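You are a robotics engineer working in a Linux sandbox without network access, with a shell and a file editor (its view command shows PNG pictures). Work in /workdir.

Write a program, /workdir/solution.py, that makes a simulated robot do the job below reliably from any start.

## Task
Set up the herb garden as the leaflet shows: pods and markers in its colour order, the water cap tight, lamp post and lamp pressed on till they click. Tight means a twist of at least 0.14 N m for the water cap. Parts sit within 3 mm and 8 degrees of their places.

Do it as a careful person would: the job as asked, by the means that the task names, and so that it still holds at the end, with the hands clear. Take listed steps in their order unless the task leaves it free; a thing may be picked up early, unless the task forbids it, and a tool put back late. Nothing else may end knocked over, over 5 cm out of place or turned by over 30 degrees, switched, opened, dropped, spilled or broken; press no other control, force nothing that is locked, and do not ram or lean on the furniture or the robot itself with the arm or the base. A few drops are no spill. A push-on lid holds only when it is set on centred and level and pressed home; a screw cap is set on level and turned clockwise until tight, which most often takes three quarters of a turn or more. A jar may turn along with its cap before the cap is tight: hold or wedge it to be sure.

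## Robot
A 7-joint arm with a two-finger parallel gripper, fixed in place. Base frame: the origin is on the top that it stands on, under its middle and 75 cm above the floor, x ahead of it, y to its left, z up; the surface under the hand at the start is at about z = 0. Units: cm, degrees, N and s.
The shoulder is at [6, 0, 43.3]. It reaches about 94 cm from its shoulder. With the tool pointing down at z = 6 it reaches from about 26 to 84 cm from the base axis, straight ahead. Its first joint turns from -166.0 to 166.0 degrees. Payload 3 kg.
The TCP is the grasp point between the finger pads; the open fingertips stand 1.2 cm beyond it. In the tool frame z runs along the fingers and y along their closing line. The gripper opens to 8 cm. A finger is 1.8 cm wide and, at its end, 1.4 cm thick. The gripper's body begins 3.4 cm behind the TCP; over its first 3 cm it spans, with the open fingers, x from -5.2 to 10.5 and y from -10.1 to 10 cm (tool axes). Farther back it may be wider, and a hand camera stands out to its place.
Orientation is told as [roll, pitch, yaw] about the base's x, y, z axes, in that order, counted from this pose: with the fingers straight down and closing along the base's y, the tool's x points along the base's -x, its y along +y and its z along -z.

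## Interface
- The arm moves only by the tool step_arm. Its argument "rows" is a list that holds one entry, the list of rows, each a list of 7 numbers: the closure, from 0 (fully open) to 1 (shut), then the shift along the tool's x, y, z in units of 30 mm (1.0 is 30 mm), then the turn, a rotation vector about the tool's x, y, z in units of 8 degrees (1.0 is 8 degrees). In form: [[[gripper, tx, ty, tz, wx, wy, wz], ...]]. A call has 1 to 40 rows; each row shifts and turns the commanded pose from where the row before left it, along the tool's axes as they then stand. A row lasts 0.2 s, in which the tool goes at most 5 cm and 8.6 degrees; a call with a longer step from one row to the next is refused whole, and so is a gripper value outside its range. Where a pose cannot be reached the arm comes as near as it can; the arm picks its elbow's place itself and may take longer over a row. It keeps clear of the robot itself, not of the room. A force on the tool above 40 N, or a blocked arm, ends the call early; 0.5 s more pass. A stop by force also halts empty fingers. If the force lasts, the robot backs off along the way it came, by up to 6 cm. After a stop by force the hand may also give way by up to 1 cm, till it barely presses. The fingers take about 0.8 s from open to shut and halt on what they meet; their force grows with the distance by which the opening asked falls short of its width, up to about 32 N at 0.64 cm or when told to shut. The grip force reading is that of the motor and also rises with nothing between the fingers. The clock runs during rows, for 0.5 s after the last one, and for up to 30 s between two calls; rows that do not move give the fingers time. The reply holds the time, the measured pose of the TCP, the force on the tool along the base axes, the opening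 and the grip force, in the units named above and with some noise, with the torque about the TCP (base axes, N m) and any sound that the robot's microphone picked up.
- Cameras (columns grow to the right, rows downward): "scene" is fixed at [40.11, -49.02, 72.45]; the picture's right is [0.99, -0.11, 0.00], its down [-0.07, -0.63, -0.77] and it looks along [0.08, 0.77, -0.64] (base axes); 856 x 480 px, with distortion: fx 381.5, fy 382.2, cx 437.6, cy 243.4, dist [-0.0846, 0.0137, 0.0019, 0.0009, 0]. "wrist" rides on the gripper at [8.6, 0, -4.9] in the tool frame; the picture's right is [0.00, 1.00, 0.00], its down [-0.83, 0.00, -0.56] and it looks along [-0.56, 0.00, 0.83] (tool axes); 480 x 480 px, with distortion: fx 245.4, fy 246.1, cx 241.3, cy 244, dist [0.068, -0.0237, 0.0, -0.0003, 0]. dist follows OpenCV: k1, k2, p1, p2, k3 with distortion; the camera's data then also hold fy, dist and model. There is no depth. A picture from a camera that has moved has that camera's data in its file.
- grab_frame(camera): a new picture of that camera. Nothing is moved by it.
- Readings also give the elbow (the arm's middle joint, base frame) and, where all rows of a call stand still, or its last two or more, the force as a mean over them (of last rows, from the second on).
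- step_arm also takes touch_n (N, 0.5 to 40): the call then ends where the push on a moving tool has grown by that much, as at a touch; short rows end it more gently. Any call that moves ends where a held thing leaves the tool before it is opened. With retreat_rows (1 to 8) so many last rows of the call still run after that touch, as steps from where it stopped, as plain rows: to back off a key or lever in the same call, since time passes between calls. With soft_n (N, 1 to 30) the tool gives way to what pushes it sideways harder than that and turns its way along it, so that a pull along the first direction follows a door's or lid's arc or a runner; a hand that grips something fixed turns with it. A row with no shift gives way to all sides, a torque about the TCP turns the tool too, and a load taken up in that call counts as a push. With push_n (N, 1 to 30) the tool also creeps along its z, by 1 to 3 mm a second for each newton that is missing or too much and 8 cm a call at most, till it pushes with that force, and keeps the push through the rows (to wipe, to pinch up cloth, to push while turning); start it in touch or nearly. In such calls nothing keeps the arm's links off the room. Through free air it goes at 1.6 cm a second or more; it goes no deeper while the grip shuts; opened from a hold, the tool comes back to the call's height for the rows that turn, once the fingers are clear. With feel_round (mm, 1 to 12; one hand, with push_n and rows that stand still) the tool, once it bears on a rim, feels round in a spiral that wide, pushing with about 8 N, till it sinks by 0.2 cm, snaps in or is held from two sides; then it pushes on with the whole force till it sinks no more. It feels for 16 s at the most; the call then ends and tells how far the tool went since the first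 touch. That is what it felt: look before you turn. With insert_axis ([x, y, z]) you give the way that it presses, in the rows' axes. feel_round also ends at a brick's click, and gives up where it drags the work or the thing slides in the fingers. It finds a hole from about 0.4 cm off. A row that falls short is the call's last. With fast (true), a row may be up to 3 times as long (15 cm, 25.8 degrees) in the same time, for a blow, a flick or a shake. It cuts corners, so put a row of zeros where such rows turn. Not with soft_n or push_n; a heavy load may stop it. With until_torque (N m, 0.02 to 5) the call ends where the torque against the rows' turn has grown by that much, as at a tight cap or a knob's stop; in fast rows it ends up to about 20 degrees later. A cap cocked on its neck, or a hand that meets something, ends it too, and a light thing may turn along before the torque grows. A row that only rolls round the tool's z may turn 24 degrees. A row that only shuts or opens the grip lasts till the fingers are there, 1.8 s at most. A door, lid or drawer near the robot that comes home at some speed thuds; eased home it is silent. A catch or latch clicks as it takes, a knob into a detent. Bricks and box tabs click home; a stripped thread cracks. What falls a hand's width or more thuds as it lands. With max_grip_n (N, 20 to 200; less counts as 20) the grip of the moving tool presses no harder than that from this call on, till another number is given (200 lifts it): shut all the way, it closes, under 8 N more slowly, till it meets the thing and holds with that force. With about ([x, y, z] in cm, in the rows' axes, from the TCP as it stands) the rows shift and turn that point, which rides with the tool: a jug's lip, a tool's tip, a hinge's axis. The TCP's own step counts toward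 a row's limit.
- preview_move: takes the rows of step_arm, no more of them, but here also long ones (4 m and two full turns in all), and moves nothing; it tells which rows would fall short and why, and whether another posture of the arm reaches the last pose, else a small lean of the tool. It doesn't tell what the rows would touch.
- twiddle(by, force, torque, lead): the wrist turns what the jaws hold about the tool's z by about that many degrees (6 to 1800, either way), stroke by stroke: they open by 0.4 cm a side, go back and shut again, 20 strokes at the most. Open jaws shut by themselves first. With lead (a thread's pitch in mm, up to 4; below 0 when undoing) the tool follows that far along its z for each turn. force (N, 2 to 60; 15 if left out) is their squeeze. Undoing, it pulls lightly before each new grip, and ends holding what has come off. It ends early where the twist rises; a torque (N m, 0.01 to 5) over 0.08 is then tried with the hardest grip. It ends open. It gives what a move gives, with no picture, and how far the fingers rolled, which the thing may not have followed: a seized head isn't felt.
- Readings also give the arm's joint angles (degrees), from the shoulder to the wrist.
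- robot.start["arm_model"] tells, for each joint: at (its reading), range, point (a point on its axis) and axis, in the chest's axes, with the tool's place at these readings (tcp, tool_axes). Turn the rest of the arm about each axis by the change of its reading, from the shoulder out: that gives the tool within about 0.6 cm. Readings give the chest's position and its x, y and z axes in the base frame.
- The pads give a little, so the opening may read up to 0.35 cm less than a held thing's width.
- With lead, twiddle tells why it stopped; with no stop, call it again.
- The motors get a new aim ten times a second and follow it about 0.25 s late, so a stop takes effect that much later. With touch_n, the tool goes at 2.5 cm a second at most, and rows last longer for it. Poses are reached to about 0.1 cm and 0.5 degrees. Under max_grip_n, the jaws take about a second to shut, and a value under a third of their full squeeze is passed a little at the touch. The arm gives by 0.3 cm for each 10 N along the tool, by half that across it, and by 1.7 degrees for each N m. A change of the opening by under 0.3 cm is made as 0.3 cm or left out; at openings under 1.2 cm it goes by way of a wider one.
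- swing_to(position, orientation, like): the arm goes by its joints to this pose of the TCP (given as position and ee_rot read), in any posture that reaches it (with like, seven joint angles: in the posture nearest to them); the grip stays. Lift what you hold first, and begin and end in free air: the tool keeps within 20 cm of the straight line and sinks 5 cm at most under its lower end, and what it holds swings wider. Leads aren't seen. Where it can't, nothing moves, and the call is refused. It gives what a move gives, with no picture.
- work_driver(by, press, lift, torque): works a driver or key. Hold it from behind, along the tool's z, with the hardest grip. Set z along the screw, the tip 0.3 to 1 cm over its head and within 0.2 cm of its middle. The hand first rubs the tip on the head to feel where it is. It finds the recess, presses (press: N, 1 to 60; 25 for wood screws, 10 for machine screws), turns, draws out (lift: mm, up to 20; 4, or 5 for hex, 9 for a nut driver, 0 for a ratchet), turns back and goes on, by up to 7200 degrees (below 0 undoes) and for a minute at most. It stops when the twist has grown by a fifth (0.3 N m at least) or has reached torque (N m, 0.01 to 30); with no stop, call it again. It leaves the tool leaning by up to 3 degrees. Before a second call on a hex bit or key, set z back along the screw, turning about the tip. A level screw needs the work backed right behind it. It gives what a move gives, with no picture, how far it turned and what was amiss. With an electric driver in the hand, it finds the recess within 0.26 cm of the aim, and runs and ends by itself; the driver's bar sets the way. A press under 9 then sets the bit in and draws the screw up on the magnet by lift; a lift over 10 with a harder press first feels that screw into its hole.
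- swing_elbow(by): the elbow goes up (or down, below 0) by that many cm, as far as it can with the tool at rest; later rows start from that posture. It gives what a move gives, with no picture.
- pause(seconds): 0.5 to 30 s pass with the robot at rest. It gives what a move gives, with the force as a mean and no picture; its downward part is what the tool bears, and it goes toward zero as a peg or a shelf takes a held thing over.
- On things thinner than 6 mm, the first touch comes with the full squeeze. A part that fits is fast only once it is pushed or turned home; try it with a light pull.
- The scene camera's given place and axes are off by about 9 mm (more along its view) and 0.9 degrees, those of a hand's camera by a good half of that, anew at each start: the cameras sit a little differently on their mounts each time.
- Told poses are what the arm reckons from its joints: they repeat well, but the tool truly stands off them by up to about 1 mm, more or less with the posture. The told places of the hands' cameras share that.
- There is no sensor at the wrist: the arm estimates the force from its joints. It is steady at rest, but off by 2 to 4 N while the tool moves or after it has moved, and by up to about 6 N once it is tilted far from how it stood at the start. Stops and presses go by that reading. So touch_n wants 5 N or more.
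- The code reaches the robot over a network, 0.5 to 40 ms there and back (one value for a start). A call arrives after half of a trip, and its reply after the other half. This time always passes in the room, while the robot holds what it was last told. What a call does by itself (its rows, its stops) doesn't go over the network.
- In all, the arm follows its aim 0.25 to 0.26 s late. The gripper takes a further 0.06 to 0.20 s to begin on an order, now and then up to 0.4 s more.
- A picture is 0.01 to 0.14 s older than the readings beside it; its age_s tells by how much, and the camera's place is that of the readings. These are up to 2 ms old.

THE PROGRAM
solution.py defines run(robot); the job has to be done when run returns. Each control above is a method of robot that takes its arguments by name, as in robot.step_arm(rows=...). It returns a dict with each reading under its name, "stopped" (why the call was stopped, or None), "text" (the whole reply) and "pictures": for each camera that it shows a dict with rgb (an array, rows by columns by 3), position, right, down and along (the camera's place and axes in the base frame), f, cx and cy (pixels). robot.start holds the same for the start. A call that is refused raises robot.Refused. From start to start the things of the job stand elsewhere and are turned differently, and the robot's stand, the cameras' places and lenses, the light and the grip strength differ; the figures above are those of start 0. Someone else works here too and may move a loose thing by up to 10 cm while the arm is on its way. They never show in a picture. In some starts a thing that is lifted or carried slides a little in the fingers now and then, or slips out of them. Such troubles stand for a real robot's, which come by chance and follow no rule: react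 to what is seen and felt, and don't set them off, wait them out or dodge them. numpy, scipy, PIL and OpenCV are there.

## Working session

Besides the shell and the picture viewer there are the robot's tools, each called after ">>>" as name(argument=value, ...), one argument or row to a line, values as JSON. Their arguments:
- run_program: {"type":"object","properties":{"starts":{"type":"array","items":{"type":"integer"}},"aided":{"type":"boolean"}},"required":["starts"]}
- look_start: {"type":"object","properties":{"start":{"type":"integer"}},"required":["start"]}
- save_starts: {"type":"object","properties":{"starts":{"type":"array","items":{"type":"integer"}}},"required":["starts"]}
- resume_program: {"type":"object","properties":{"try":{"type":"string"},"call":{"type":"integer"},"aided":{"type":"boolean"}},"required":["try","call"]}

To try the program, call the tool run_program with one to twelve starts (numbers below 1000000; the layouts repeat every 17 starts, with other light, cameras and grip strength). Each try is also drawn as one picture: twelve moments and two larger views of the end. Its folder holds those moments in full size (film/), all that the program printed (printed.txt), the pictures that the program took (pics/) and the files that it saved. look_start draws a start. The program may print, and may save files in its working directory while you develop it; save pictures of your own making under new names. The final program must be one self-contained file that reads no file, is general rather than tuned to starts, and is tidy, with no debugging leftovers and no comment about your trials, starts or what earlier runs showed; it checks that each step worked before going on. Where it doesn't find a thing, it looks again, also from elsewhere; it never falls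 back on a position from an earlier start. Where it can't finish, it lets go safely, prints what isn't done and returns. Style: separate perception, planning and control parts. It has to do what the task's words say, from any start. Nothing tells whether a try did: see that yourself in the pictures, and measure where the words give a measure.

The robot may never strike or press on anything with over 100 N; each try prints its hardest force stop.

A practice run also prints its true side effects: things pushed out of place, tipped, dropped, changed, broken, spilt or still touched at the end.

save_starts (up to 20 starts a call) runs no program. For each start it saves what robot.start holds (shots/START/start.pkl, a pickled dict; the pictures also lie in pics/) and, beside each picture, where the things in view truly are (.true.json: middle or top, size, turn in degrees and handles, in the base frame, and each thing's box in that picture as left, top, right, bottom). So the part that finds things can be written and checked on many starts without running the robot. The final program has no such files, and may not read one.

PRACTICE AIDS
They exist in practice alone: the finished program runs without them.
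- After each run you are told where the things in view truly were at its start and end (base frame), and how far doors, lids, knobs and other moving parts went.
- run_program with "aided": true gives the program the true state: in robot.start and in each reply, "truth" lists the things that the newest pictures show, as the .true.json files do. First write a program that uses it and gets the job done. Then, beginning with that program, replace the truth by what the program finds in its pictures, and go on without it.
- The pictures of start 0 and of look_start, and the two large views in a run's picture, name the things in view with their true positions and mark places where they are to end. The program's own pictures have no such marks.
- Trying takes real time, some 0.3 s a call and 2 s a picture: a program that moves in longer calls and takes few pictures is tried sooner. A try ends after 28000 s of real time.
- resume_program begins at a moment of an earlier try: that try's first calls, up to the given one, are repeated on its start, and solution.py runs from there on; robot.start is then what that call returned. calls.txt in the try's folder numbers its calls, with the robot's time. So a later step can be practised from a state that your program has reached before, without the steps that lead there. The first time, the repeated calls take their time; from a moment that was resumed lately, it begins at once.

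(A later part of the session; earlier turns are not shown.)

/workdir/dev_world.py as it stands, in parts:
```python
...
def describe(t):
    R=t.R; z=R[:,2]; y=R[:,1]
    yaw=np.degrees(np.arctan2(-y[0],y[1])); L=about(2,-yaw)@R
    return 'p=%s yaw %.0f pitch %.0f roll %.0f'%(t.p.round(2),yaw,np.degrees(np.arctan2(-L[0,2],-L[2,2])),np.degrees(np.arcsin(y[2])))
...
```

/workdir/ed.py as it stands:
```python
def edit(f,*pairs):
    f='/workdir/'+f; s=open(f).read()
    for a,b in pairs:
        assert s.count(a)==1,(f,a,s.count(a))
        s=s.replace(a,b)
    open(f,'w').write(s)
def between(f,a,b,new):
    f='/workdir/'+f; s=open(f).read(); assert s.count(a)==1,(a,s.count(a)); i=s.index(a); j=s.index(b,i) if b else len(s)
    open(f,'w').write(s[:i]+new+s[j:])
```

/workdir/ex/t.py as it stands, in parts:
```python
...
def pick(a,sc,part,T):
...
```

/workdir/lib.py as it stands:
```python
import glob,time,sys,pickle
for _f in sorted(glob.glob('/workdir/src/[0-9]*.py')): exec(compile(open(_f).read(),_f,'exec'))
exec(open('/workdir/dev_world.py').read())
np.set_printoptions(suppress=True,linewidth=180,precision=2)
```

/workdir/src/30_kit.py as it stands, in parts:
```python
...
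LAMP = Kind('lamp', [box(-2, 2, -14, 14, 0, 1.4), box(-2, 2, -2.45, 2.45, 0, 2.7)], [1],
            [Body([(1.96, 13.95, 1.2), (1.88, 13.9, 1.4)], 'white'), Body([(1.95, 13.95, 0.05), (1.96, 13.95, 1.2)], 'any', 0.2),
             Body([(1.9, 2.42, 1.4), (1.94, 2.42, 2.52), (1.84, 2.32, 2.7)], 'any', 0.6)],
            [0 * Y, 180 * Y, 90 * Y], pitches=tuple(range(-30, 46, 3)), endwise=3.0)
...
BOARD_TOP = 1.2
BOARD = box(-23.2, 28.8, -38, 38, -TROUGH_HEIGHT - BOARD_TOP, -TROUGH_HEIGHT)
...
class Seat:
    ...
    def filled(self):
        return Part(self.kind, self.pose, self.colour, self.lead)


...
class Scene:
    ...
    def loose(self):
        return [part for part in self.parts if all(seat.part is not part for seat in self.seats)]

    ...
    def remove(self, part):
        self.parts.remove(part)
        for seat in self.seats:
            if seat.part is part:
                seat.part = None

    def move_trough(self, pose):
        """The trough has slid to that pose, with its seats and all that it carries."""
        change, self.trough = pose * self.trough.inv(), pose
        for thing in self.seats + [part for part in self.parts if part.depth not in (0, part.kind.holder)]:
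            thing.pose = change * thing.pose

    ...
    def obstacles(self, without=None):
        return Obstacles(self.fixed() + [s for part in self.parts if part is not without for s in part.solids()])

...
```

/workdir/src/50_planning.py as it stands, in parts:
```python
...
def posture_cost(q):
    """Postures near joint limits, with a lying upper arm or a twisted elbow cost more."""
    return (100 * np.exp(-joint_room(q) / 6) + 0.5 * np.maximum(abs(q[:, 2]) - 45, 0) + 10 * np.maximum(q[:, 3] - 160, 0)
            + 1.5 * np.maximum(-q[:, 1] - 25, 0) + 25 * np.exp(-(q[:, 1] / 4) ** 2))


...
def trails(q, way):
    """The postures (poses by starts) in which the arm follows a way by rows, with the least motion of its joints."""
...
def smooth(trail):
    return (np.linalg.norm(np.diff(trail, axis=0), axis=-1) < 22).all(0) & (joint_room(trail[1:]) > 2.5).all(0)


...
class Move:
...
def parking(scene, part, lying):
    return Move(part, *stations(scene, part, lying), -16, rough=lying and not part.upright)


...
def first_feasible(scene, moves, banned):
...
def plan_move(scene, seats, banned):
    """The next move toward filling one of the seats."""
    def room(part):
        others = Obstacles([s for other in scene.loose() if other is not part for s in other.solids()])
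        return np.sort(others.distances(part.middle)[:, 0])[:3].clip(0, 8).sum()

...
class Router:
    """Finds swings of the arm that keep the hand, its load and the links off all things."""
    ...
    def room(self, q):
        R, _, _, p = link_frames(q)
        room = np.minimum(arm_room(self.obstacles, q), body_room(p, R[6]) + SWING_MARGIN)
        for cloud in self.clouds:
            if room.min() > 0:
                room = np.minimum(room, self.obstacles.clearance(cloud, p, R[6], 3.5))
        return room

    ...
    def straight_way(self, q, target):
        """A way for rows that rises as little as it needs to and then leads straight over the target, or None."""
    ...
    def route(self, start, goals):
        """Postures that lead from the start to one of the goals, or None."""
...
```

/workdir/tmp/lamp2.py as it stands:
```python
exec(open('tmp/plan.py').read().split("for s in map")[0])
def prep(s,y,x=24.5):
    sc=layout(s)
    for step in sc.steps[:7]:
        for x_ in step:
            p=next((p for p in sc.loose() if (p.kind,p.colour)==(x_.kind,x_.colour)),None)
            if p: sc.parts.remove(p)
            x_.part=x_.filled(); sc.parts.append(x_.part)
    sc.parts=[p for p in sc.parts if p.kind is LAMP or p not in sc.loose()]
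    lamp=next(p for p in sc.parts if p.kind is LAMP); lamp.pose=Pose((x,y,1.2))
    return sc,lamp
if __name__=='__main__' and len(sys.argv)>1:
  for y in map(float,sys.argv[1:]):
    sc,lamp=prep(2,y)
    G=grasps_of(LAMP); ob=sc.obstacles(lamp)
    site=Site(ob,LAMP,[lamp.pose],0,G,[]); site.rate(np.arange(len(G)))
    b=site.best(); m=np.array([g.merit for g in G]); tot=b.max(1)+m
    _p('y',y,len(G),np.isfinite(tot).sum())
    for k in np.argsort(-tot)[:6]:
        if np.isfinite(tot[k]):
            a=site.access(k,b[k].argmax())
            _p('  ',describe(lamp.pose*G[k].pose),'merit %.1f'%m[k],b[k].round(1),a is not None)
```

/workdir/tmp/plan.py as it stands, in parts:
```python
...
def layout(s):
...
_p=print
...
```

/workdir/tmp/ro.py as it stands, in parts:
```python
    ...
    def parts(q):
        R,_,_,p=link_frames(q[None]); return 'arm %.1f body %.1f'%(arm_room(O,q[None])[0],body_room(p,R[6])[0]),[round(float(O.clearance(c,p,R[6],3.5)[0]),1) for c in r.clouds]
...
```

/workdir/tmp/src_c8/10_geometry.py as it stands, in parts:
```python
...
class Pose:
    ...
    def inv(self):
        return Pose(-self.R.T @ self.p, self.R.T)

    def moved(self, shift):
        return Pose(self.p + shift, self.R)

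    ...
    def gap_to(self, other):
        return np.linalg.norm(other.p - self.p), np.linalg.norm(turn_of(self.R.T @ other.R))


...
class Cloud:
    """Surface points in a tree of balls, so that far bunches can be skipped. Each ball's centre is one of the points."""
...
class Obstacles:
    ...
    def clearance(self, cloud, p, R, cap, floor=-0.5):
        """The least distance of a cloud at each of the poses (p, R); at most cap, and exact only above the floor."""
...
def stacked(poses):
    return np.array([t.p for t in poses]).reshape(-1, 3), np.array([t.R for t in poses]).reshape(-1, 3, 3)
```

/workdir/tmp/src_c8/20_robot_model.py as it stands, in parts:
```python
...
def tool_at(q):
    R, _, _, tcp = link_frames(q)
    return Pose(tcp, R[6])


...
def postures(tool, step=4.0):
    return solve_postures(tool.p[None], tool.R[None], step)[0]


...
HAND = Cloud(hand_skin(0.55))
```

```bash
cd /workdir; cat > tmp/lamp4.py <<'E'
_a=list(__import__('sys').argv); __import__('sys').argv[1:]=[]
exec(open('tmp/lamp2.py').read())
s=int(_a[1]); dy=5*(s==4)
for dx,tx in itertools.product((-0.2,0,0.2),(0,-0.3,-0.6)):
    sc,lamp=prep(s,8.7+dy,24.45+dx); sc.move_trough(sc.trough.moved((tx,0,0)))
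    t=time.time(); m=plan_move(sc,sc.steps[7],[])
    if not m: _p(dx,tx,'NOPLAN %.0fs'%(time.time()-t)); continue
    T=m.transfer; q=T.pick.postures[posture_cost(T.pick.postures).argmin()]; ob=sc.obstacles(lamp)
    _p(dx,tx,'seat' if m.seat else 'st','%.1f'%T.score,describe(T.pick.way[2]),'clear %.2f'%ob.clearance(HAND,*stacked([T.pick.way[2]]),3)[0],(T.pick.way[0].p-T.pick.way[1].p).round(1),q.round(),'->',T.place.way[2].p.round(1),'%.0fs'%(time.time()-t),flush=True)
E
(S=2 timeout 500 python3 tmp/lamp4.py 2 > tmp/a.txt &  S=2 timeout 500 python3 tmp/lamp4.py 4 > tmp/b.txt; wait); cat tmp/a.txt tmp/b.txt; for d in runs/026_start*; do echo $d; grep -A2 "== .* lamp \[" $d/out.txt | grep -v "^--" | cut -c1-170 | head -6; grep " track" $d/out.txt | tail -1; done
```

```text
-0.2 0 st -8.5 p=[25.41  8.7   4.7 ] yaw -0 pitch -0 roll 0 clear 0.39 [0.  0.  5.6] [  28.   18.    7.  158.  150.   -4. -115.] -> [20.7 39.7  4.7] 4s
-0.2 -0.3 st -8.5 p=[25.12  8.7   4.7 ] yaw -0 pitch -0 roll 0 clear 0.32 [0.  0.  5.6] [  29.   18.    7.  158.  150.   -4. -115.] -> [20.1 39.7  4.7] 1s
-0.2 -0.6 st -15.3 p=[22.23  8.7   4.4 ] yaw -0 pitch 15 roll 0 clear 0.37 [0.7 0.  5.6] [  25.   27.  -13.  151. -150.  -19. -196.] -> [20.9 39.7  4.4] 14s
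0 0 st -8.1 p=[25.32  8.7   4.7 ] yaw -0 pitch -0 roll 0 clear 0.40 [0.  0.  5.6] [  28.   18.    7.  158.  150.   -4. -115.] -> [20.4 39.7  4.7] 1s
0 -0.3 st -15.2 p=[22.43  8.7   4.4 ] yaw -0 pitch 15 roll 0 clear 0.38 [0.7 0.  5.6] [  26.   27.  -13.  151. -150.  -19. -196.] -> [21.2 39.7  4.4] 16s
0 -0.6 NOPLAN 48s
0.2 0 st -7.9 p=[25.23  8.7   4.7 ] yaw -0 pitch -0 roll 0 clear 0.40 [0.  0.  5.6] [  29.   18.    7.  158.  150.   -4. -115.] -> [20.1 39.7  4.7] 1s
0.2 -0.3 st -13.8 p=[25.23  8.7   4.7 ] yaw 180 pitch 18 roll 0 clear 0.36 [0.  0.  5.6] [  16.   16.   -3.  161. -150.    0.  -16.] -> [19.8 39.7  4.7] 9s
0.2 -0.6 NOPLAN 42s
-0.2 0 seat -10.1 p=[24.25 13.7   4.4 ] yaw 180 pitch 27 roll 0 clear 1.13 [2.  1.5 5. ] [  94.   22.  -43.  162. -154.   16.   29.] -> [40.8 24.7 24. ] 3s
-0.2 -0.3 seat -10.2 p=[24.54 13.7   4.4 ] yaw 180 pitch 30 roll 0 clear 1.34 [0.  2.9 4.8] [ 112.   29.  -49.  161. -152.   14.   41.] -> [40.8 24.7 24. ] 1s
-0.2 -0.6 seat -10.3 p=[24.54 13.7   4.4 ] yaw 180 pitch 30 roll 0 clear 1.28 [0.  2.9 4.8] [ 112.   29.  -49.  161. -152.   14.   41.] -> [40.5 24.7 24. ] 1s
0 0 seat -9.9 p=[24.45 13.7   4.4 ] yaw 180 pitch 30 roll 0 clear 1.25 [0.  2.9 4.8] [ 113.   29.  -49.  161. -151.   14.   41.] -> [40.8 24.7 24. ] 1s
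0 -0.3 seat -9.9 p=[24.45 13.7   4.4 ] yaw 180 pitch 30 roll 0 clear 1.25 [0.  2.9 4.8] [ 113.   29.  -49.  161. -151.   14.   41.] -> [40.5 24.7 24. ] 1s
0 -0.6 seat -9.9 p=[24.45 13.7   4.4 ] yaw 180 pitch 30 roll 0 clear 1.25 [0.  2.9 4.8] [ 113.   29.  -49.  161. -151.   14.   41.] -> [40.2 24.7 24. ] 1s
0.2 0 seat -9.7 p=[24.65 13.7   4.4 ] yaw 180 pitch 30 roll 0 clear 1.41 [0.  2.9 4.8] [ 112.   29.  -49.  161. -152.   14.   41.] -> [40.8 24.7 24. ] 1s
0.2 -0.3 seat -9.8 p=[24.65 13.7   4.4 ] yaw 180 pitch 30 roll 0 clear 1.31 [0.  2.9 4.8] [ 112.   29.  -49.  161. -152.   14.   41.] -> [40.5 24.7 24. ] 1s
0.2 -0.6 seat -9.9 p=[24.65 13.7   4.4 ] yaw 180 pitch 30 roll 0 clear 1.28 [0.  2.9 4.8] [ 112.   29.  -49.  161. -152.   14.   41.] -> [40.2 24.7 24. ] 1s
runs/026_start102
  == 1350 s (real 2146) lamp [24.43  8.72  2.5 ] station score -5.3 width 4.90
     access p=[25.3   8.72  4.65] yaw -0 pitch -0 roll 0 leg [0.  0.  5.6] [  29.   18.    7.  158.  148.   -4. -112.]
     access p=[ 43.46 -18.23   4.7 ] yaw -90 pitch -0 roll 0 leg [0.  0.  5.6] [-38.  38.  17. 117. 157. -28. -94.]
  == 1390 s (real 2194) lamp [19.58 39.69  2.55] seat score 0.5 width 4.00
     access p=[19.58 39.83  3.5 ] yaw 90 pitch -0 roll 0 leg [0.  0.  5.6] [124.  35. -41. 143.  67.  24. -67.]
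     access p=[40.72 19.54 23.06] yaw 91 pitch -0 roll -0 leg [0.  0.  5.1] [-12. -19.  43. 154.  20.  41. -76.]
      track [0. 0.] -0.12 0.00 0
runs/026_start106
  == 1241 s (real 1855) lamp [24.35 13.74  2.5 ] seat score -6.3 width 4.90
     access p=[25.22 13.74  4.65] yaw -0 pitch -0 roll 0 leg [1.6 1.2 2. ] [124.  49. -54. 163. 110.  40. -34.]
     access p=[39.67 24.43 24.25] yaw -179 pitch 0 roll -0 leg [0.  0.  5.1] [  77.  -17.  -43.  151.  -16.   43. -133.]
      track [0. 0.] -0.03 0.00 0
runs/026_start108
  == 1524 s (real 2280) lamp [24.35 13.86  2.5 ] seat score -6.1 width 4.90
     access p=[25.22 13.86  4.65] yaw -0 pitch -0 roll 0 leg [1.6 1.2 2. ] [124.  48. -54. 162. 110.  40. -34.]
     access p=[39.72 24.77 24.29] yaw -180 pitch 0 roll -0 leg [0.  0.  5.1] [  75.  -16.  -40.  150.  -15.   42. -133.]
      track [0. 0.] 0.01 0.00 0
runs/026_start111
  == 1454 s (real 2280) lamp [24.43  8.82  2.5 ] station score -5.4 width 4.90
     access p=[25.29  8.82  4.65] yaw -0 pitch -0 roll 0 leg [0.  0.  5.6] [  29.   18.    7.  158.  148.   -4. -112.]
     access p=[ 43.65 -18.15   4.7 ] yaw -90 pitch -0 roll 0 leg [0.  2.9 4.8] [-34.  38.  17. 119. 155. -26. -88.]
  == 1479 s (real 2315) lamp [24.55  8.83  2.5 ] station score -5.7 width 4.90
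     access p=[23.11  8.83  4.35] yaw 0 pitch 12 roll 0 leg [0.  0.  5.6] [   2.   27.   26.  152.  156.  -15. -130.]
     access p=[ 43.65 -18.73   4.4 ] yaw 90 pitch 12 roll 0 leg [0.  0.  5.6] [-14.  36.  -2. 121. 152. -22. 101.]
      track [0. 0.] 0.30 0.00 0
runs/026_start112
  == 1273 s (real 2122) lamp [24.41  8.61  2.5 ] station score -5.4 width 4.90
     access p=[25.28  8.61  4.65] yaw -0 pitch -0 roll 0 leg [0.  0.  5.6] [  29.   18.    7.  159.  148.   -4. -112.]
     access p=[20.73 39.76  4.7 ] yaw -0 pitch -0 roll 0 leg [ 0.  -2.9  4.8] [ 57.  37.  17. 121. 156. -25. -88.]
  == 1314 s (real 2178) lamp [24.54  8.32  2.5 ] station score -5.4 width 4.90
     access p=[25.41  8.33  4.65] yaw 0 pitch -0 roll 0 leg [0.  0.  5.6] [  29.   18.    7.  159.  147.   -4. -112.]
     access p=[20.73 39.76  4.7 ] yaw -0 pitch -0 roll 0 leg [ 0.  -2.9  4.8] [ 57.  37.  17. 121. 156. -25. -88.]
      track [0. 0.] -0.54 0.00 0
runs/026_start113
      track [ 0.01 -0.1 ] -0.20 0.02 111
runs/026_start115
  == 1278 s (real 1963) lamp [24.43 13.74  2.5 ] seat score -6.1 width 4.90
     access p=[25.3  13.74  4.65] yaw -0 pitch -0 roll 0 leg [1.6 1.1 2. ] [124.  49. -54. 162. 110.  41. -34.]
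     access p=[39.82 24.47 24.27] yaw -179 pitch 0 roll -0 leg [0.  0.  5.1] [  -5.  -16.   42.  151.   17.   42. -157.]
      track [0. 0.] -0.07 0.00 0
runs/026_start116
  == 1281 s (real 1954) lamp [24.39  8.61  2.5 ] station score -5.4 width 4.90
     access p=[25.26  8.61  4.65] yaw -0 pitch -0 roll 0 leg [0.  0.  5.6] [  29.   18.    7.  159.  148.   -4. -112.]
     access p=[20.43 39.71  4.7 ] yaw -0 pitch -0 roll 0 leg [ 0.  -2.9  4.8] [ 56.  37.  18. 122. 154. -25. -85.]
  == 1325 s (real 2003) lamp [19.57 39.71  2.55] seat score 0.5 width 4.00
     access p=[19.57 39.86  3.5 ] yaw 90 pitch -0 roll 0 leg [0.  0.  5.6] [124.  35. -41. 143.  67.  24. -67.]
     access p=[40.87 19.55 23.04] yaw 91 pitch -1 roll 0 leg [0.  0.  5.1] [-11. -18.  43. 154.  20.  41. -76.]
      track [0. 0.] -0.20 0.00 0
runs/026_start117
  == 1258 s (real 2000) lamp [24.36  8.68  2.5 ] station score -6.8 width 4.90
     access p=[22.91  8.68  4.65] yaw -0 pitch 12 roll 0 leg [ 0.6 -0.   5.6] [   0.   27.   27.  152.  156.  -16. -130.]
     access p=[ 44.82 -18.78   4.7 ] yaw 90 pitch 12 roll 0 leg [0.  0.  5.6] [-13.  37.  -2. 118. 155. -24.  98.]
  == 1284 s (real 2032) lamp [24.52  8.84  2.5 ] station score -6.9 width 4.90
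     access p=[25.1   8.84  4.65] yaw 180 pitch 21 roll 0 leg [0.  0.  5.6] [  17.   16.   -2.  161. -152.    1.  -13.]
     access p=[ 44.82 -17.91   4.7 ] yaw 90 pitch 21 roll 0 leg [0.  0.  5.6] [  23.   46.  -45.  121. -152.  -21.   53.]
      track [0. 0.] 0.30 0.00 0
runs/026_start35
  == 1214 s (real 1833) lamp [24.41  8.68  2.5 ] station score -5.3 width 4.90
     access p=[25.28  8.68  4.65] yaw -0 pitch -0 roll 0 leg [0.  0.  5.6] [  29.   18.    7.  159.  148.   -4. -112.]
     access p=[ 43.46 -18.45   4.7 ] yaw -90 pitch -0 roll 0 leg [0.  2.9 4.8] [-35.  38.  18. 119. 155. -26. -88.]
  == 1244 s (real 1878) lamp [24.21  2.09  2.5 ] station score -9.8 width 4.90
     access p=[22.19  2.08  4.35] yaw -180 pitch 6 roll 0 leg [2.  0.3 2. ] [ -29.   25.   18.  164. -155.   16.  -37.]
     access p=[ 43.46 -15.56   4.4 ] yaw 90 pitch 6 roll 0 leg [0.  0.  5.6] [   2.   38.  -28.  122. -152.  -24.   44.]
      track [0. 0.] 0.01 0.00 0
runs/026_start42
  == 1311 s (real 2045) lamp [24.45 13.67  2.5 ] seat score -4.4 width 4.90
     access p=[24.45 13.67  4.35] yaw 180 pitch 30 roll 0 leg [0.  2.9 4.8] [ 112.   29.  -49.  161. -151.   14.   41.]
     access p=[40.44 23.98 23.95] yaw 180 pitch 30 roll -0 leg [0.  0.  5.1] [ 127.   28.  -94.  135. -154.  -24.   17.]
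      track [0. 0.] -1.11 0.00 0
```

```bash
cd /workdir; cat > tmp/lamp5.py <<'E'
exec(open('tmp/plan.py').read().split("for s in map")[0])
s=int(sys.argv[1]); A=int(sys.argv[2]); dy=5*(s in (4,5,6,8,12,13))
for dx,tx in ((0,0),(0,-0.3),(0.2,-0.6),(-0.2,-0.6)):
    sc=layout(s)
    for step in sc.steps[:A]:
        for x in step:
            p=next((p for p in sc.loose() if (p.kind,p.colour)==(x.kind,x.colour)),None)
            if p: sc.parts.remove(p)
            x.part=x.filled(); sc.parts.append(x.part)
    lamp=next(p for p in sc.parts if p.kind is LAMP); lamp.pose=Pose((24.45+dx,8.7+dy,1.2)); sc.move_trough(sc.trough.moved((tx,0,0)))
    t=time.time(); m=first_feasible(sc,[parking(sc,lamp,False)],[])
    if not m: _p(dx,tx,'NOPLAN %.0fs'%(time.time()-t),[g.p.round() for g in parking(sc,lamp,False).goals]); continue
    T=m.transfer; q=T.pick.postures[posture_cost(T.pick.postures).argmin()]; ob=sc.obstacles(lamp)
    r=Router(ob,4.7,Cloud(T.grasp.pose.inv()(LAMP.cloud.points))); t1=time.time()
    w=r.straight_way(q,T.place.way[0]) if T.pick.way[0].gap_to(T.place.way[0])[1]<30 else None
    rt=None if w else r.route(q,T.place.postures)
    _p(dx,tx,'%.1f'%T.score,describe(T.pick.way[2]),'clear %.2f'%ob.clearance(HAND,*stacked([T.pick.way[2]]),3)[0],(T.pick.way[0].p-T.pick.way[1].p).round(1),q.round(),'->',describe(T.place.way[2]),'straight %.0f'%(w[0].p[2]-T.pick.way[0].p[2]) if w else 'route %s'%(rt and [tool_at(x).p.round().tolist() for x in rt]),'%.0fs'%(time.time()-t),flush=True)
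E
(for A in 0 2 3; do echo A $A; S=2 timeout 180 python3 tmp/lamp5.py 2 $A; done > tmp/a.txt &  for A in 0 2 3; do echo A $A; S=2 timeout 180 python3 tmp/lamp5.py 4 $A; done > tmp/b.txt; wait); cat tmp/a.txt tmp/b.txt
```

```text
A 0
0 0 NOPLAN 0s []
0 -0.3 NOPLAN 0s []
0.2 -0.6 NOPLAN 0s []
-0.2 -0.6 NOPLAN 0s []
A 2
0 0 -7.6 p=[24.16  8.7   4.4 ] yaw 180 pitch 9 roll 0 clear 0.76 [3.9 1.9 8.6] [  30.    9.  -16.  162. -138.   -1.  -28.] -> p=[19.21 39.7   4.4 ] yaw 180 pitch 9 roll 0 route [[18.0, 40.0, 14.0], [19.0, 40.0, 12.0]] 4s
0 -0.3 -7.9 p=[23.87  8.7   4.4 ] yaw 180 pitch 9 roll 0 clear 0.74 [3.9 1.9 8.6] [  30.    9.  -16.  163. -137.   -0.  -28.] -> p=[18.62 39.7   4.4 ] yaw 180 pitch 9 roll 0 route [[26.0, 26.0, 21.0], [19.0, 40.0, 12.0]] 1s
0.2 -0.6 -7.9 p=[25.23  8.7   4.7 ] yaw -0 pitch -0 roll 0 clear 0.40 [0.  0.  5.6] [  29.   18.    7.  159.  148.   -4. -112.] -> p=[19.48 39.7   4.7 ] yaw -0 pitch -0 roll 0 route [[31.0, 14.0, 21.0], [2.0, 48.0, 18.0], [19.0, 37.0, 12.0]] 1s
-0.2 -0.6 -8.4 p=[25.41  8.7   4.7 ] yaw -0 pitch -0 roll 0 clear 0.40 [0.  0.  5.6] [  29.   18.    7.  158.  148.   -4. -112.] -> p=[20.06 39.7   4.7 ] yaw -0 pitch -0 roll 0 route [[31.0, 13.0, 21.0], [3.0, 48.0, 18.0], [20.0, 37.0, 12.0]] 1s
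A 3
0 0 -8.1 p=[25.32  8.7   4.7 ] yaw -0 pitch -0 roll 0 clear 0.40 [0.  0.  5.6] [  29.   18.    7.  158.  148.   -4. -112.] -> p=[20.37 39.7   4.7 ] yaw -0 pitch -0 roll 0 route [[30.0, 17.0, 15.0], [26.0, 24.0, 19.0], [3.0, 48.0, 18.0], [20.0, 37.0, 12.0]] 4s
0 -0.3 -8.1 p=[25.32  8.7   4.7 ] yaw -0 pitch -0 roll 0 clear 0.40 [0.  0.  5.6] [  29.   18.    7.  158.  148.   -4. -112.] -> p=[20.07 39.7   4.7 ] yaw -0 pitch -0 roll 0 route [[31.0, 13.0, 21.0], [3.0, 48.0, 18.0], [20.0, 37.0, 12.0]] 1s
0.2 -0.6 -7.9 p=[25.23  8.7   4.7 ] yaw -0 pitch -0 roll 0 clear 0.40 [0.  0.  5.6] [  29.   18.    7.  159.  148.   -4. -112.] -> p=[19.48 39.7   4.7 ] yaw -0 pitch -0 roll 0 route [[31.0, 14.0, 21.0], [2.0, 48.0, 18.0], [19.0, 37.0, 12.0]] 1s
-0.2 -0.6 -8.4 p=[25.41  8.7   4.7 ] yaw -0 pitch -0 roll 0 clear 0.40 [0.  0.  5.6] [  29.   18.    7.  158.  148.   -4. -112.] -> p=[20.06 39.7   4.7 ] yaw -0 pitch -0 roll 0 route [[31.0, 13.0, 21.0], [3.0, 48.0, 18.0], [20.0, 37.0, 12.0]] 1s
A 0
0 0 NOPLAN 0s []
0 -0.3 NOPLAN 0s []
0.2 -0.6 NOPLAN 0s []
-0.2 -0.6 NOPLAN 0s []
A 2
0 0 NOPLAN 0s []
0 -0.3 NOPLAN 0s []
0.2 -0.6 NOPLAN 0s []
-0.2 -0.6 NOPLAN 0s []
A 3
0 0 NOPLAN 0s []
0 -0.3 NOPLAN 0s []
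0.2 -0.6 NOPLAN 0s []
-0.2 -0.6 NOPLAN 0s []
```

```bash
cd /workdir; python3 - <<'E'
exec(open('ed.py').read())
between('src/50_planning.py',"    goals = []\n    for _ in range(2):","@dataclass\nclass Move:",'''    found = []
    for _ in range(12):
        spot, fitting = spots[merit.argmax()], []
        for R in turns:
            skin = kind.cloud.points @ R.T
            pose = Pose(np.r_[spot[:2] - (R @ Z)[:2] * kind.height / 2, BOARD_TOP - skin[:, 2].min()], R)
            ends = (scene.trough * BOARD.pose).inv()(pose.p + skin)
            if others.clearance(kind.cloud, *stacked([pose]), 2.0)[0] > 1.5 and (abs(ends[:, :2]) < BOARD.half[:2] + 3).all():
                fitting.append(pose)
        merit[np.linalg.norm(spots - spot, axis=1) < (7 if fitting else 2.5)] = -99
        found += [fitting] * bool(fitting)
        if len(found) == 2:
            break
    return sum(found, [])


''')
E
sed -n '/^def free_spots/,/^class Move/p' src/50_planning.py
(S=2 timeout 280 python3 tmp/lamp5.py 2 3 > tmp/a.txt; S=2 timeout 200 python3 tmp/lamp4.py 4 >> tmp/a.txt) &  S=2 timeout 280 python3 tmp/lamp5.py 4 3 > tmp/b.txt; wait; cat tmp/a.txt tmp/b.txt
```

```text
def free_spots(scene, part, tilt):
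    """Poses of a part with that tilt on the freest spots of the board; for a long one rather on its own side of the trough."""
    kind = part.kind
    turns = [tilt] if kind.round and abs(tilt[2, 2]) > 0.99 else [about(2, yaw) @ tilt for yaw in range(0, 360, 45)]
    others = Obstacles([s for s in scene.fixed() if s.pose.p[2] + s.half[2] > BOARD_TOP + 0.5]
                       + [s for other in scene.parts if other is not part for s in other.solids()])
    inner = BOARD.half[:2] - 5
    grid = np.stack(np.meshgrid(*[np.arange(-h, h, 1.5) for h in inner], [BOARD.half[2] + 2]), -1).reshape(-1, 3)
    spots = (scene.trough * BOARD.pose)(grid)
    merit = np.minimum(others.distance(spots), 11) - 0.2 * abs(off_axis(spots) - 42) - 0.02 * np.linalg.norm(spots - part.middle, axis=1)
    merit -= 3 * kind.long * (scene.trough.inv()(spots)[:, 0] * scene.trough.inv()(part.middle)[0] < 0)
    found = []
    for _ in range(12):
        spot, fitting = spots[merit.argmax()], []
        for R in turns:
            skin = kind.cloud.points @ R.T
            pose = Pose(np.r_[spot[:2] - (R @ Z)[:2] * kind.height / 2, BOARD_TOP - skin[:, 2].min()], R)
            ends = (scene.trough * BOARD.pose).inv()(pose.p + skin)
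            if others.clearance(kind.cloud, *stacked([pose]), 2.0)[0] > 1.5 and (abs(ends[:, :2]) < BOARD.half[:2] + 3).all():
                fitting.append(pose)
        merit[np.linalg.norm(spots - spot, axis=1) < (7 if fitting else 2.5)] = -99
        found += [fitting] * bool(fitting)
        if len(found) == 2:
            break
    return sum(found, [])


@dataclass
class Move:
0 0 -8.1 p=[25.32  8.7   4.7 ] yaw -0 pitch -0 roll 0 clear 0.40 [0.  0.  5.6] [  29.   18.    7.  158.  148.   -4. -112.] -> p=[20.37 39.7   4.7 ] yaw -0 pitch -0 roll 0 route [[30.0, 17.0, 15.0], [26.0, 24.0, 19.0], [3.0, 48.0, 18.0], [20.0, 37.0, 12.0]] 3s
0 -0.3 -8.1 p=[25.32  8.7   4.7 ] yaw -0 pitch -0 roll 0 clear 0.40 [0.  0.  5.6] [  29.   18.    7.  158.  148.   -4. -112.] -> p=[20.07 39.7   4.7 ] yaw -0 pitch -0 roll 0 route [[31.0, 13.0, 21.0], [3.0, 48.0, 18.0], [20.0, 37.0, 12.0]] 1s
0.2 -0.6 -7.9 p=[25.23  8.7   4.7 ] yaw -0 pitch -0 roll 0 clear 0.40 [0.  0.  5.6] [  29.   18.    7.  159.  148.   -4. -112.] -> p=[19.48 39.7   4.7 ] yaw -0 pitch -0 roll 0 route [[31.0, 14.0, 21.0], [2.0, 48.0, 18.0], [19.0, 37.0, 12.0]] 1s
-0.2 -0.6 -8.4 p=[25.41  8.7   4.7 ] yaw -0 pitch -0 roll 0 clear 0.40 [0.  0.  5.6] [  29.   18.    7.  158.  148.   -4. -112.] -> p=[20.06 39.7   4.7 ] yaw -0 pitch -0 roll 0 route [[31.0, 13.0, 21.0], [3.0, 48.0, 18.0], [20.0, 37.0, 12.0]] 1s
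-0.2 0 st -7.4 p=[24.25 13.7   4.4 ] yaw 180 pitch 27 roll 0 clear 1.13 [2.  1.5 5. ] [  94.   22.  -43.  162. -154.   16.   29.] -> [18.  43.2  4.4] 3s
-0.2 -0.3 st -7.5 p=[24.54 13.7   4.4 ] yaw 180 pitch 30 roll 0 clear 1.34 [0.  2.9 4.8] [ 112.   29.  -49.  161. -152.   14.   41.] -> [18.  43.2  4.4] 1s
-0.2 -0.6 st -7.6 p=[24.54 13.7   4.4 ] yaw 180 pitch 30 roll 0 clear 1.28 [0.  2.9 4.8] [ 112.   29.  -49.  161. -152.   14.   41.] -> [17.7 43.2  4.4] 1s
0 0 st -7.3 p=[24.16 13.7   4.4 ] yaw 180 pitch 27 roll 0 clear 1.17 [0.  2.9 4.8] [ 106.   26.  -46.  161. -153.   13.   38.] -> [17.7 43.2  4.4] 1s
0 -0.3 st -7.4 p=[24.45 13.7   4.4 ] yaw 180 pitch 30 roll 0 clear 1.25 [0.  2.9 4.8] [ 113.   29.  -49.  161. -151.   14.   41.] -> [17.7 43.2  4.4] 1s
0 -0.6 st -7.4 p=[24.45 13.7   4.4 ] yaw 180 pitch 30 roll 0 clear 1.25 [0.  2.9 4.8] [ 113.   29.  -49.  161. -151.   14.   41.] -> [17.4 43.2  4.4] 1s
0.2 0 st -7.2 p=[24.65 13.7   4.4 ] yaw 180 pitch 30 roll 0 clear 1.41 [0.  2.9 4.8] [ 112.   29.  -49.  161. -152.   14.   41.] -> [18.  43.2  4.4] 1s
0.2 -0.3 st -7.3 p=[24.65 13.7   4.4 ] yaw 180 pitch 30 roll 0 clear 1.31 [0.  2.9 4.8] [ 112.   29.  -49.  161. -152.   14.   41.] -> [17.7 43.2  4.4] 1s
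0.2 -0.6 st -7.4 p=[24.65 13.7   4.4 ] yaw 180 pitch 30 roll 0 clear 1.28 [0.  2.9 4.8] [ 112.   29.  -49.  161. -152.   14.   41.] -> [17.4 43.2  4.4] 1s
0 0 -8.0 p=[24.16 13.7   4.1 ] yaw 180 pitch 12 roll 0 clear 0.47 [0.  0.  5.6] [  48.   16.  -13.  161. -153.    7.    8.] -> p=[17.71 43.2   4.1 ] yaw 180 pitch 12 roll 0 route [[23.0, 24.0, 23.0], [24.0, 35.0, 20.0], [18.0, 43.0, 9.0]] 4s
0 -0.3 -8.2 p=[24.45 13.7   4.1 ] yaw 180 pitch 15 roll 0 clear 0.45 [0.  0.  5.6] [  55.   15.  -18.  162. -153.   10.   11.] -> p=[17.7 43.2  4.1] yaw 180 pitch 15 roll 0 route [[27.0, 18.0, 20.0], [22.0, 36.0, 16.0], [-0.0, 49.0, 13.0], [18.0, 43.0, 12.0]] 1s
0.2 -0.6 -8.3 p=[25.23 13.7   4.7 ] yaw -0 pitch -0 roll 0 clear 0.40 [1.  0.7 2.5] [126.  47. -55. 164. 110.  40. -34.] -> p=[17.98 43.2   4.7 ] yaw -0 pitch -0 roll 0 route None 1s
-0.2 -0.6 -8.4 p=[23.67 13.7   4.1 ] yaw 180 pitch 12 roll 0 clear 0.45 [0.  0.  5.6] [  48.   16.  -13.  162. -152.    8.    8.] -> p=[16.82 43.2   4.1 ] yaw 180 pitch 12 roll 0 route [[27.0, 19.0, 20.0], [21.0, 36.0, 16.0], [-1.0, 49.0, 14.0], [17.0, 43.0, 12.0]] 1s
```

```bash
cd /workdir; cat >> tmp/lamp5.py <<'E'
    if os.environ.get('TR'):
        _p('  postures',T.pick.postures.round().tolist())
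        for q in T.pick.postures[::2]:
          for rise,out in ((6,0),(4,5),(8,5)):
            start=tool_at(q); target=T.place.way[0]
            way=[start,start.moved(rise*Z+out*X),Pose((start.p[0]+out,24,start.p[2]+rise),start.R),target.moved(max(start.p[2]+rise-target.p[2],0)*Z),target]
            tr=trails(q[None],way)[:,0]; _p(q.round(),rise,out,'smooth',smooth(tr),'room %.1f'%r.room(tr).min(),'lo',tr.min(0).round(),'hi',tr.max(0).round())
        break
E
TR=1 S=2 timeout 280 python3 tmp/lamp5.py 2 3
```

```text
0 0 -8.1 p=[25.32  8.7   4.7 ] yaw -0 pitch -0 roll 0 clear 0.40 [0.  0.  5.6] [  29.   18.    7.  158.  148.   -4. -112.] -> p=[20.37 39.7   4.7 ] yaw -0 pitch -0 roll 0 route [[30.0, 17.0, 15.0], [26.0, 24.0, 19.0], [3.0, 48.0, 18.0], [20.0, 37.0, 12.0]] 3s
  postures [[27.0, 19.0, 6.0, 157.0, 159.0, -5.0, -127.0], [27.0, 19.0, 6.0, 157.0, 157.0, -5.0, -124.0], [28.0, 18.0, 6.0, 157.0, 154.0, -5.0, -121.0], [28.0, 18.0, 7.0, 158.0, 152.0, -5.0, -118.0], [28.0, 18.0, 7.0, 158.0, 150.0, -4.0, -115.0], [29.0, 18.0, 7.0, 158.0, 148.0, -4.0, -112.0], [30.0, 18.0, 7.0, 159.0, 146.0, -4.0, -109.0], [30.0, 18.0, 7.0, 159.0, 143.0, -4.0, -106.0], [31.0, 18.0, 7.0, 160.0, 141.0, -3.0, -103.0], [32.0, 17.0, 7.0, 160.0, 139.0, -3.0, -100.0], [33.0, 17.0, 7.0, 161.0, 137.0, -3.0, -97.0], [35.0, 17.0, 6.0, 161.0, 135.0, -2.0, -94.0], [36.0, 17.0, 5.0, 162.0, 132.0, -2.0, -91.0], [38.0, 17.0, 4.0, 162.0, 130.0, -2.0, -88.0], [40.0, 16.0, 3.0, 163.0, 128.0, -1.0, -85.0], [43.0, 16.0, 1.0, 164.0, 126.0, -0.0, -82.0], [46.0, 16.0, -1.0, 164.0, 124.0, 0.0, -79.0]]
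[  27.   19.    6.  157.  159.   -5. -127.] 6 0 smooth False room 0.0 lo [  -7.    7.    6.  122.  149.  -33. -134.] hi [ 53.  37.  37. 159. 164.  -5. -80.]
[  27.   19.    6.  157.  159.   -5. -127.] 4 5 smooth False room 0.6 lo [   6.   15.    6.  121.  159.  -29. -138.] hi [ 60.  36.  19. 157. 164.  -5. -92.]
[  27.   19.    6.  157.  159.   -5. -127.] 8 5 smooth False room -5.5 lo [ -39.  -50.    6.  125.   69.  -33. -141.] hi [ 49.  25. 123. 157. 164.  46.  22.]
[  28.   18.    6.  157.  154.   -5. -121.] 6 0 smooth False room 0.0 lo [  -7.    7.    6.  122.  149.  -33. -134.] hi [ 53.  37.  37. 159. 163.  -5. -80.]
[  28.   18.    6.  157.  154.   -5. -121.] 4 5 smooth False room 0.6 lo [   3.   16.    6.  121.  154.  -29. -134.] hi [ 59.  37.  23. 157. 162.  -5. -90.]
[  28.   18.    6.  157.  154.   -5. -121.] 8 5 smooth False room -5.5 lo [ -39.  -50.    6.  125.   69.  -33. -141.] hi [ 49.  25. 123. 157. 164.  46.  22.]
[  28.   18.    7.  158.  150.   -4. -115.] 6 0 smooth False room 0.0 lo [  -7.    7.    7.  122.  149.  -33. -134.] hi [ 53.  37.  37. 159. 163.  -4. -80.]
[  28.   18.    7.  158.  150.   -4. -115.] 4 5 smooth True room 0.6 lo [   0.   16.    7.  122.  150.  -30. -129.] hi [ 56.  37.  27. 158. 157.  -4. -85.]
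[  28.   18.    7.  158.  150.   -4. -115.] 8 5 smooth False room -5.5 lo [ -39.  -50.    7.  125.   69.  -33. -141.] hi [ 49.  25. 123. 158. 164.  46.  22.]
[  30.   18.    7.  159.  146.   -4. -109.] 6 0 smooth False room 0.0 lo [  -7.    7.    7.  122.  146.  -33. -134.] hi [ 53.  37.  37. 159. 163.  -4. -80.]
[  30.   18.    7.  159.  146.   -4. -109.] 4 5 smooth True room 0.6 lo [  -3.   16.    7.  122.  145.  -30. -125.] hi [ 54.  37.  30. 159. 152.  -4. -81.]
[  30.   18.    7.  159.  146.   -4. -109.] 8 5 smooth False room -5.5 lo [ -39.  -50.    7.  125.   69.  -33. -141.] hi [ 49.  25. 123. 159. 164.  46.  22.]
[  31.   18.    7.  160.  141.   -3. -103.] 6 0 smooth False room 0.0 lo [  -7.    7.    7.  122.  141.  -33. -134.] hi [ 53.  37.  37. 160. 163.  -3. -80.]
[  31.   18.    7.  160.  141.   -3. -103.] 4 5 smooth False room 0.6 lo [  -5.   16.    7.  123.  140.  -31. -121.] hi [ 52.  38.  34. 160. 149.  -3. -78.]
[  31.   18.    7.  160.  141.   -3. -103.] 8 5 smooth False room -5.5 lo [ -39.  -50.    7.  125.   69.  -33. -141.] hi [ 49.  25. 123. 160. 164.  46.  22.]
[ 33.  17.   7. 161. 137.  -3. -97.] 6 0 smooth False room 0.0 lo [ -12.    8.    7.  123.  137.  -33. -130.] hi [ 52.  38.  43. 161. 160.  -3. -78.]
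[ 33.  17.   7. 161. 137.  -3. -97.] 4 5 smooth False room 0.6 lo [  -8.   16.    7.  124.  136.  -32. -117.] hi [ 49.  38.  37. 161. 145.  -3. -72.]
[ 33.  17.   7. 161. 137.  -3. -97.] 8 5 smooth False room -5.5 lo [ -39.  -50.    7.  125.   69.  -33. -136.] hi [ 49.  25. 123. 161. 163.  46.  22.]
[ 36.  17.   5. 162. 132.  -2. -91.] 6 0 smooth False room 0.0 lo [ -14.    8.    5.  123.  132.  -33. -128.] hi [ 52.  38.  46. 162. 159.  -2. -78.]
[ 36.  17.   5. 162. 132.  -2. -91.] 4 5 smooth False room 0.6 lo [ -11.   16.    5.  125.  130.  -33. -112.] hi [ 46.  39.  42. 162. 141.  -2. -67.]
[ 36.  17.   5. 162. 132.  -2. -91.] 8 5 smooth False room -5.5 lo [ -39.  -50.    5.  125.   69.  -33. -132.] hi [ 49.  25. 123. 162. 163.  46.  22.]
[ 40.  16.   3. 163. 128.  -1. -85.] 6 0 smooth False room 0.0 lo [ -19.    9.    3.  123.  128.  -33. -123.] hi [ 52.  38.  52. 163. 155.  -1. -78.]
[ 40.  16.   3. 163. 128.  -1. -85.] 4 5 smooth False room 0.6 lo [ -15.   15.    3.  125.  122.  -33. -106.] hi [ 46.  39.  47. 163. 141.  -1. -67.]
[ 40.  16.   3. 163. 128.  -1. -85.] 8 5 smooth False room -5.5 lo [ -39.  -50.    3.  125.   69.  -33. -128.] hi [ 49.  25. 123. 163. 163.  46.  22.]
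[ 46.  16.  -1. 164. 124.   0. -79.] 6 0 smooth False room 0.0 lo [ -27.    8.   -1.  123.  101.  -33. -114.] hi [ 52.  38.  62. 172. 152.   0. -53.]
[ 46.  16.  -1. 164. 124.   0. -79.] 4 5 smooth False room 0.6 lo [ 37.   6. -78. 147.  59.  -2. -79.] hi [138.  34.   7. 174. 124.  26.  27.]
[ 46.  16.  -1. 164. 124.   0. -79.] 8 5 smooth False room -5.5 lo [ -39.  -50.   -1.  125.   69.  -33. -119.] hi [ 49.  25. 123. 170. 163.  46.  22.]
```

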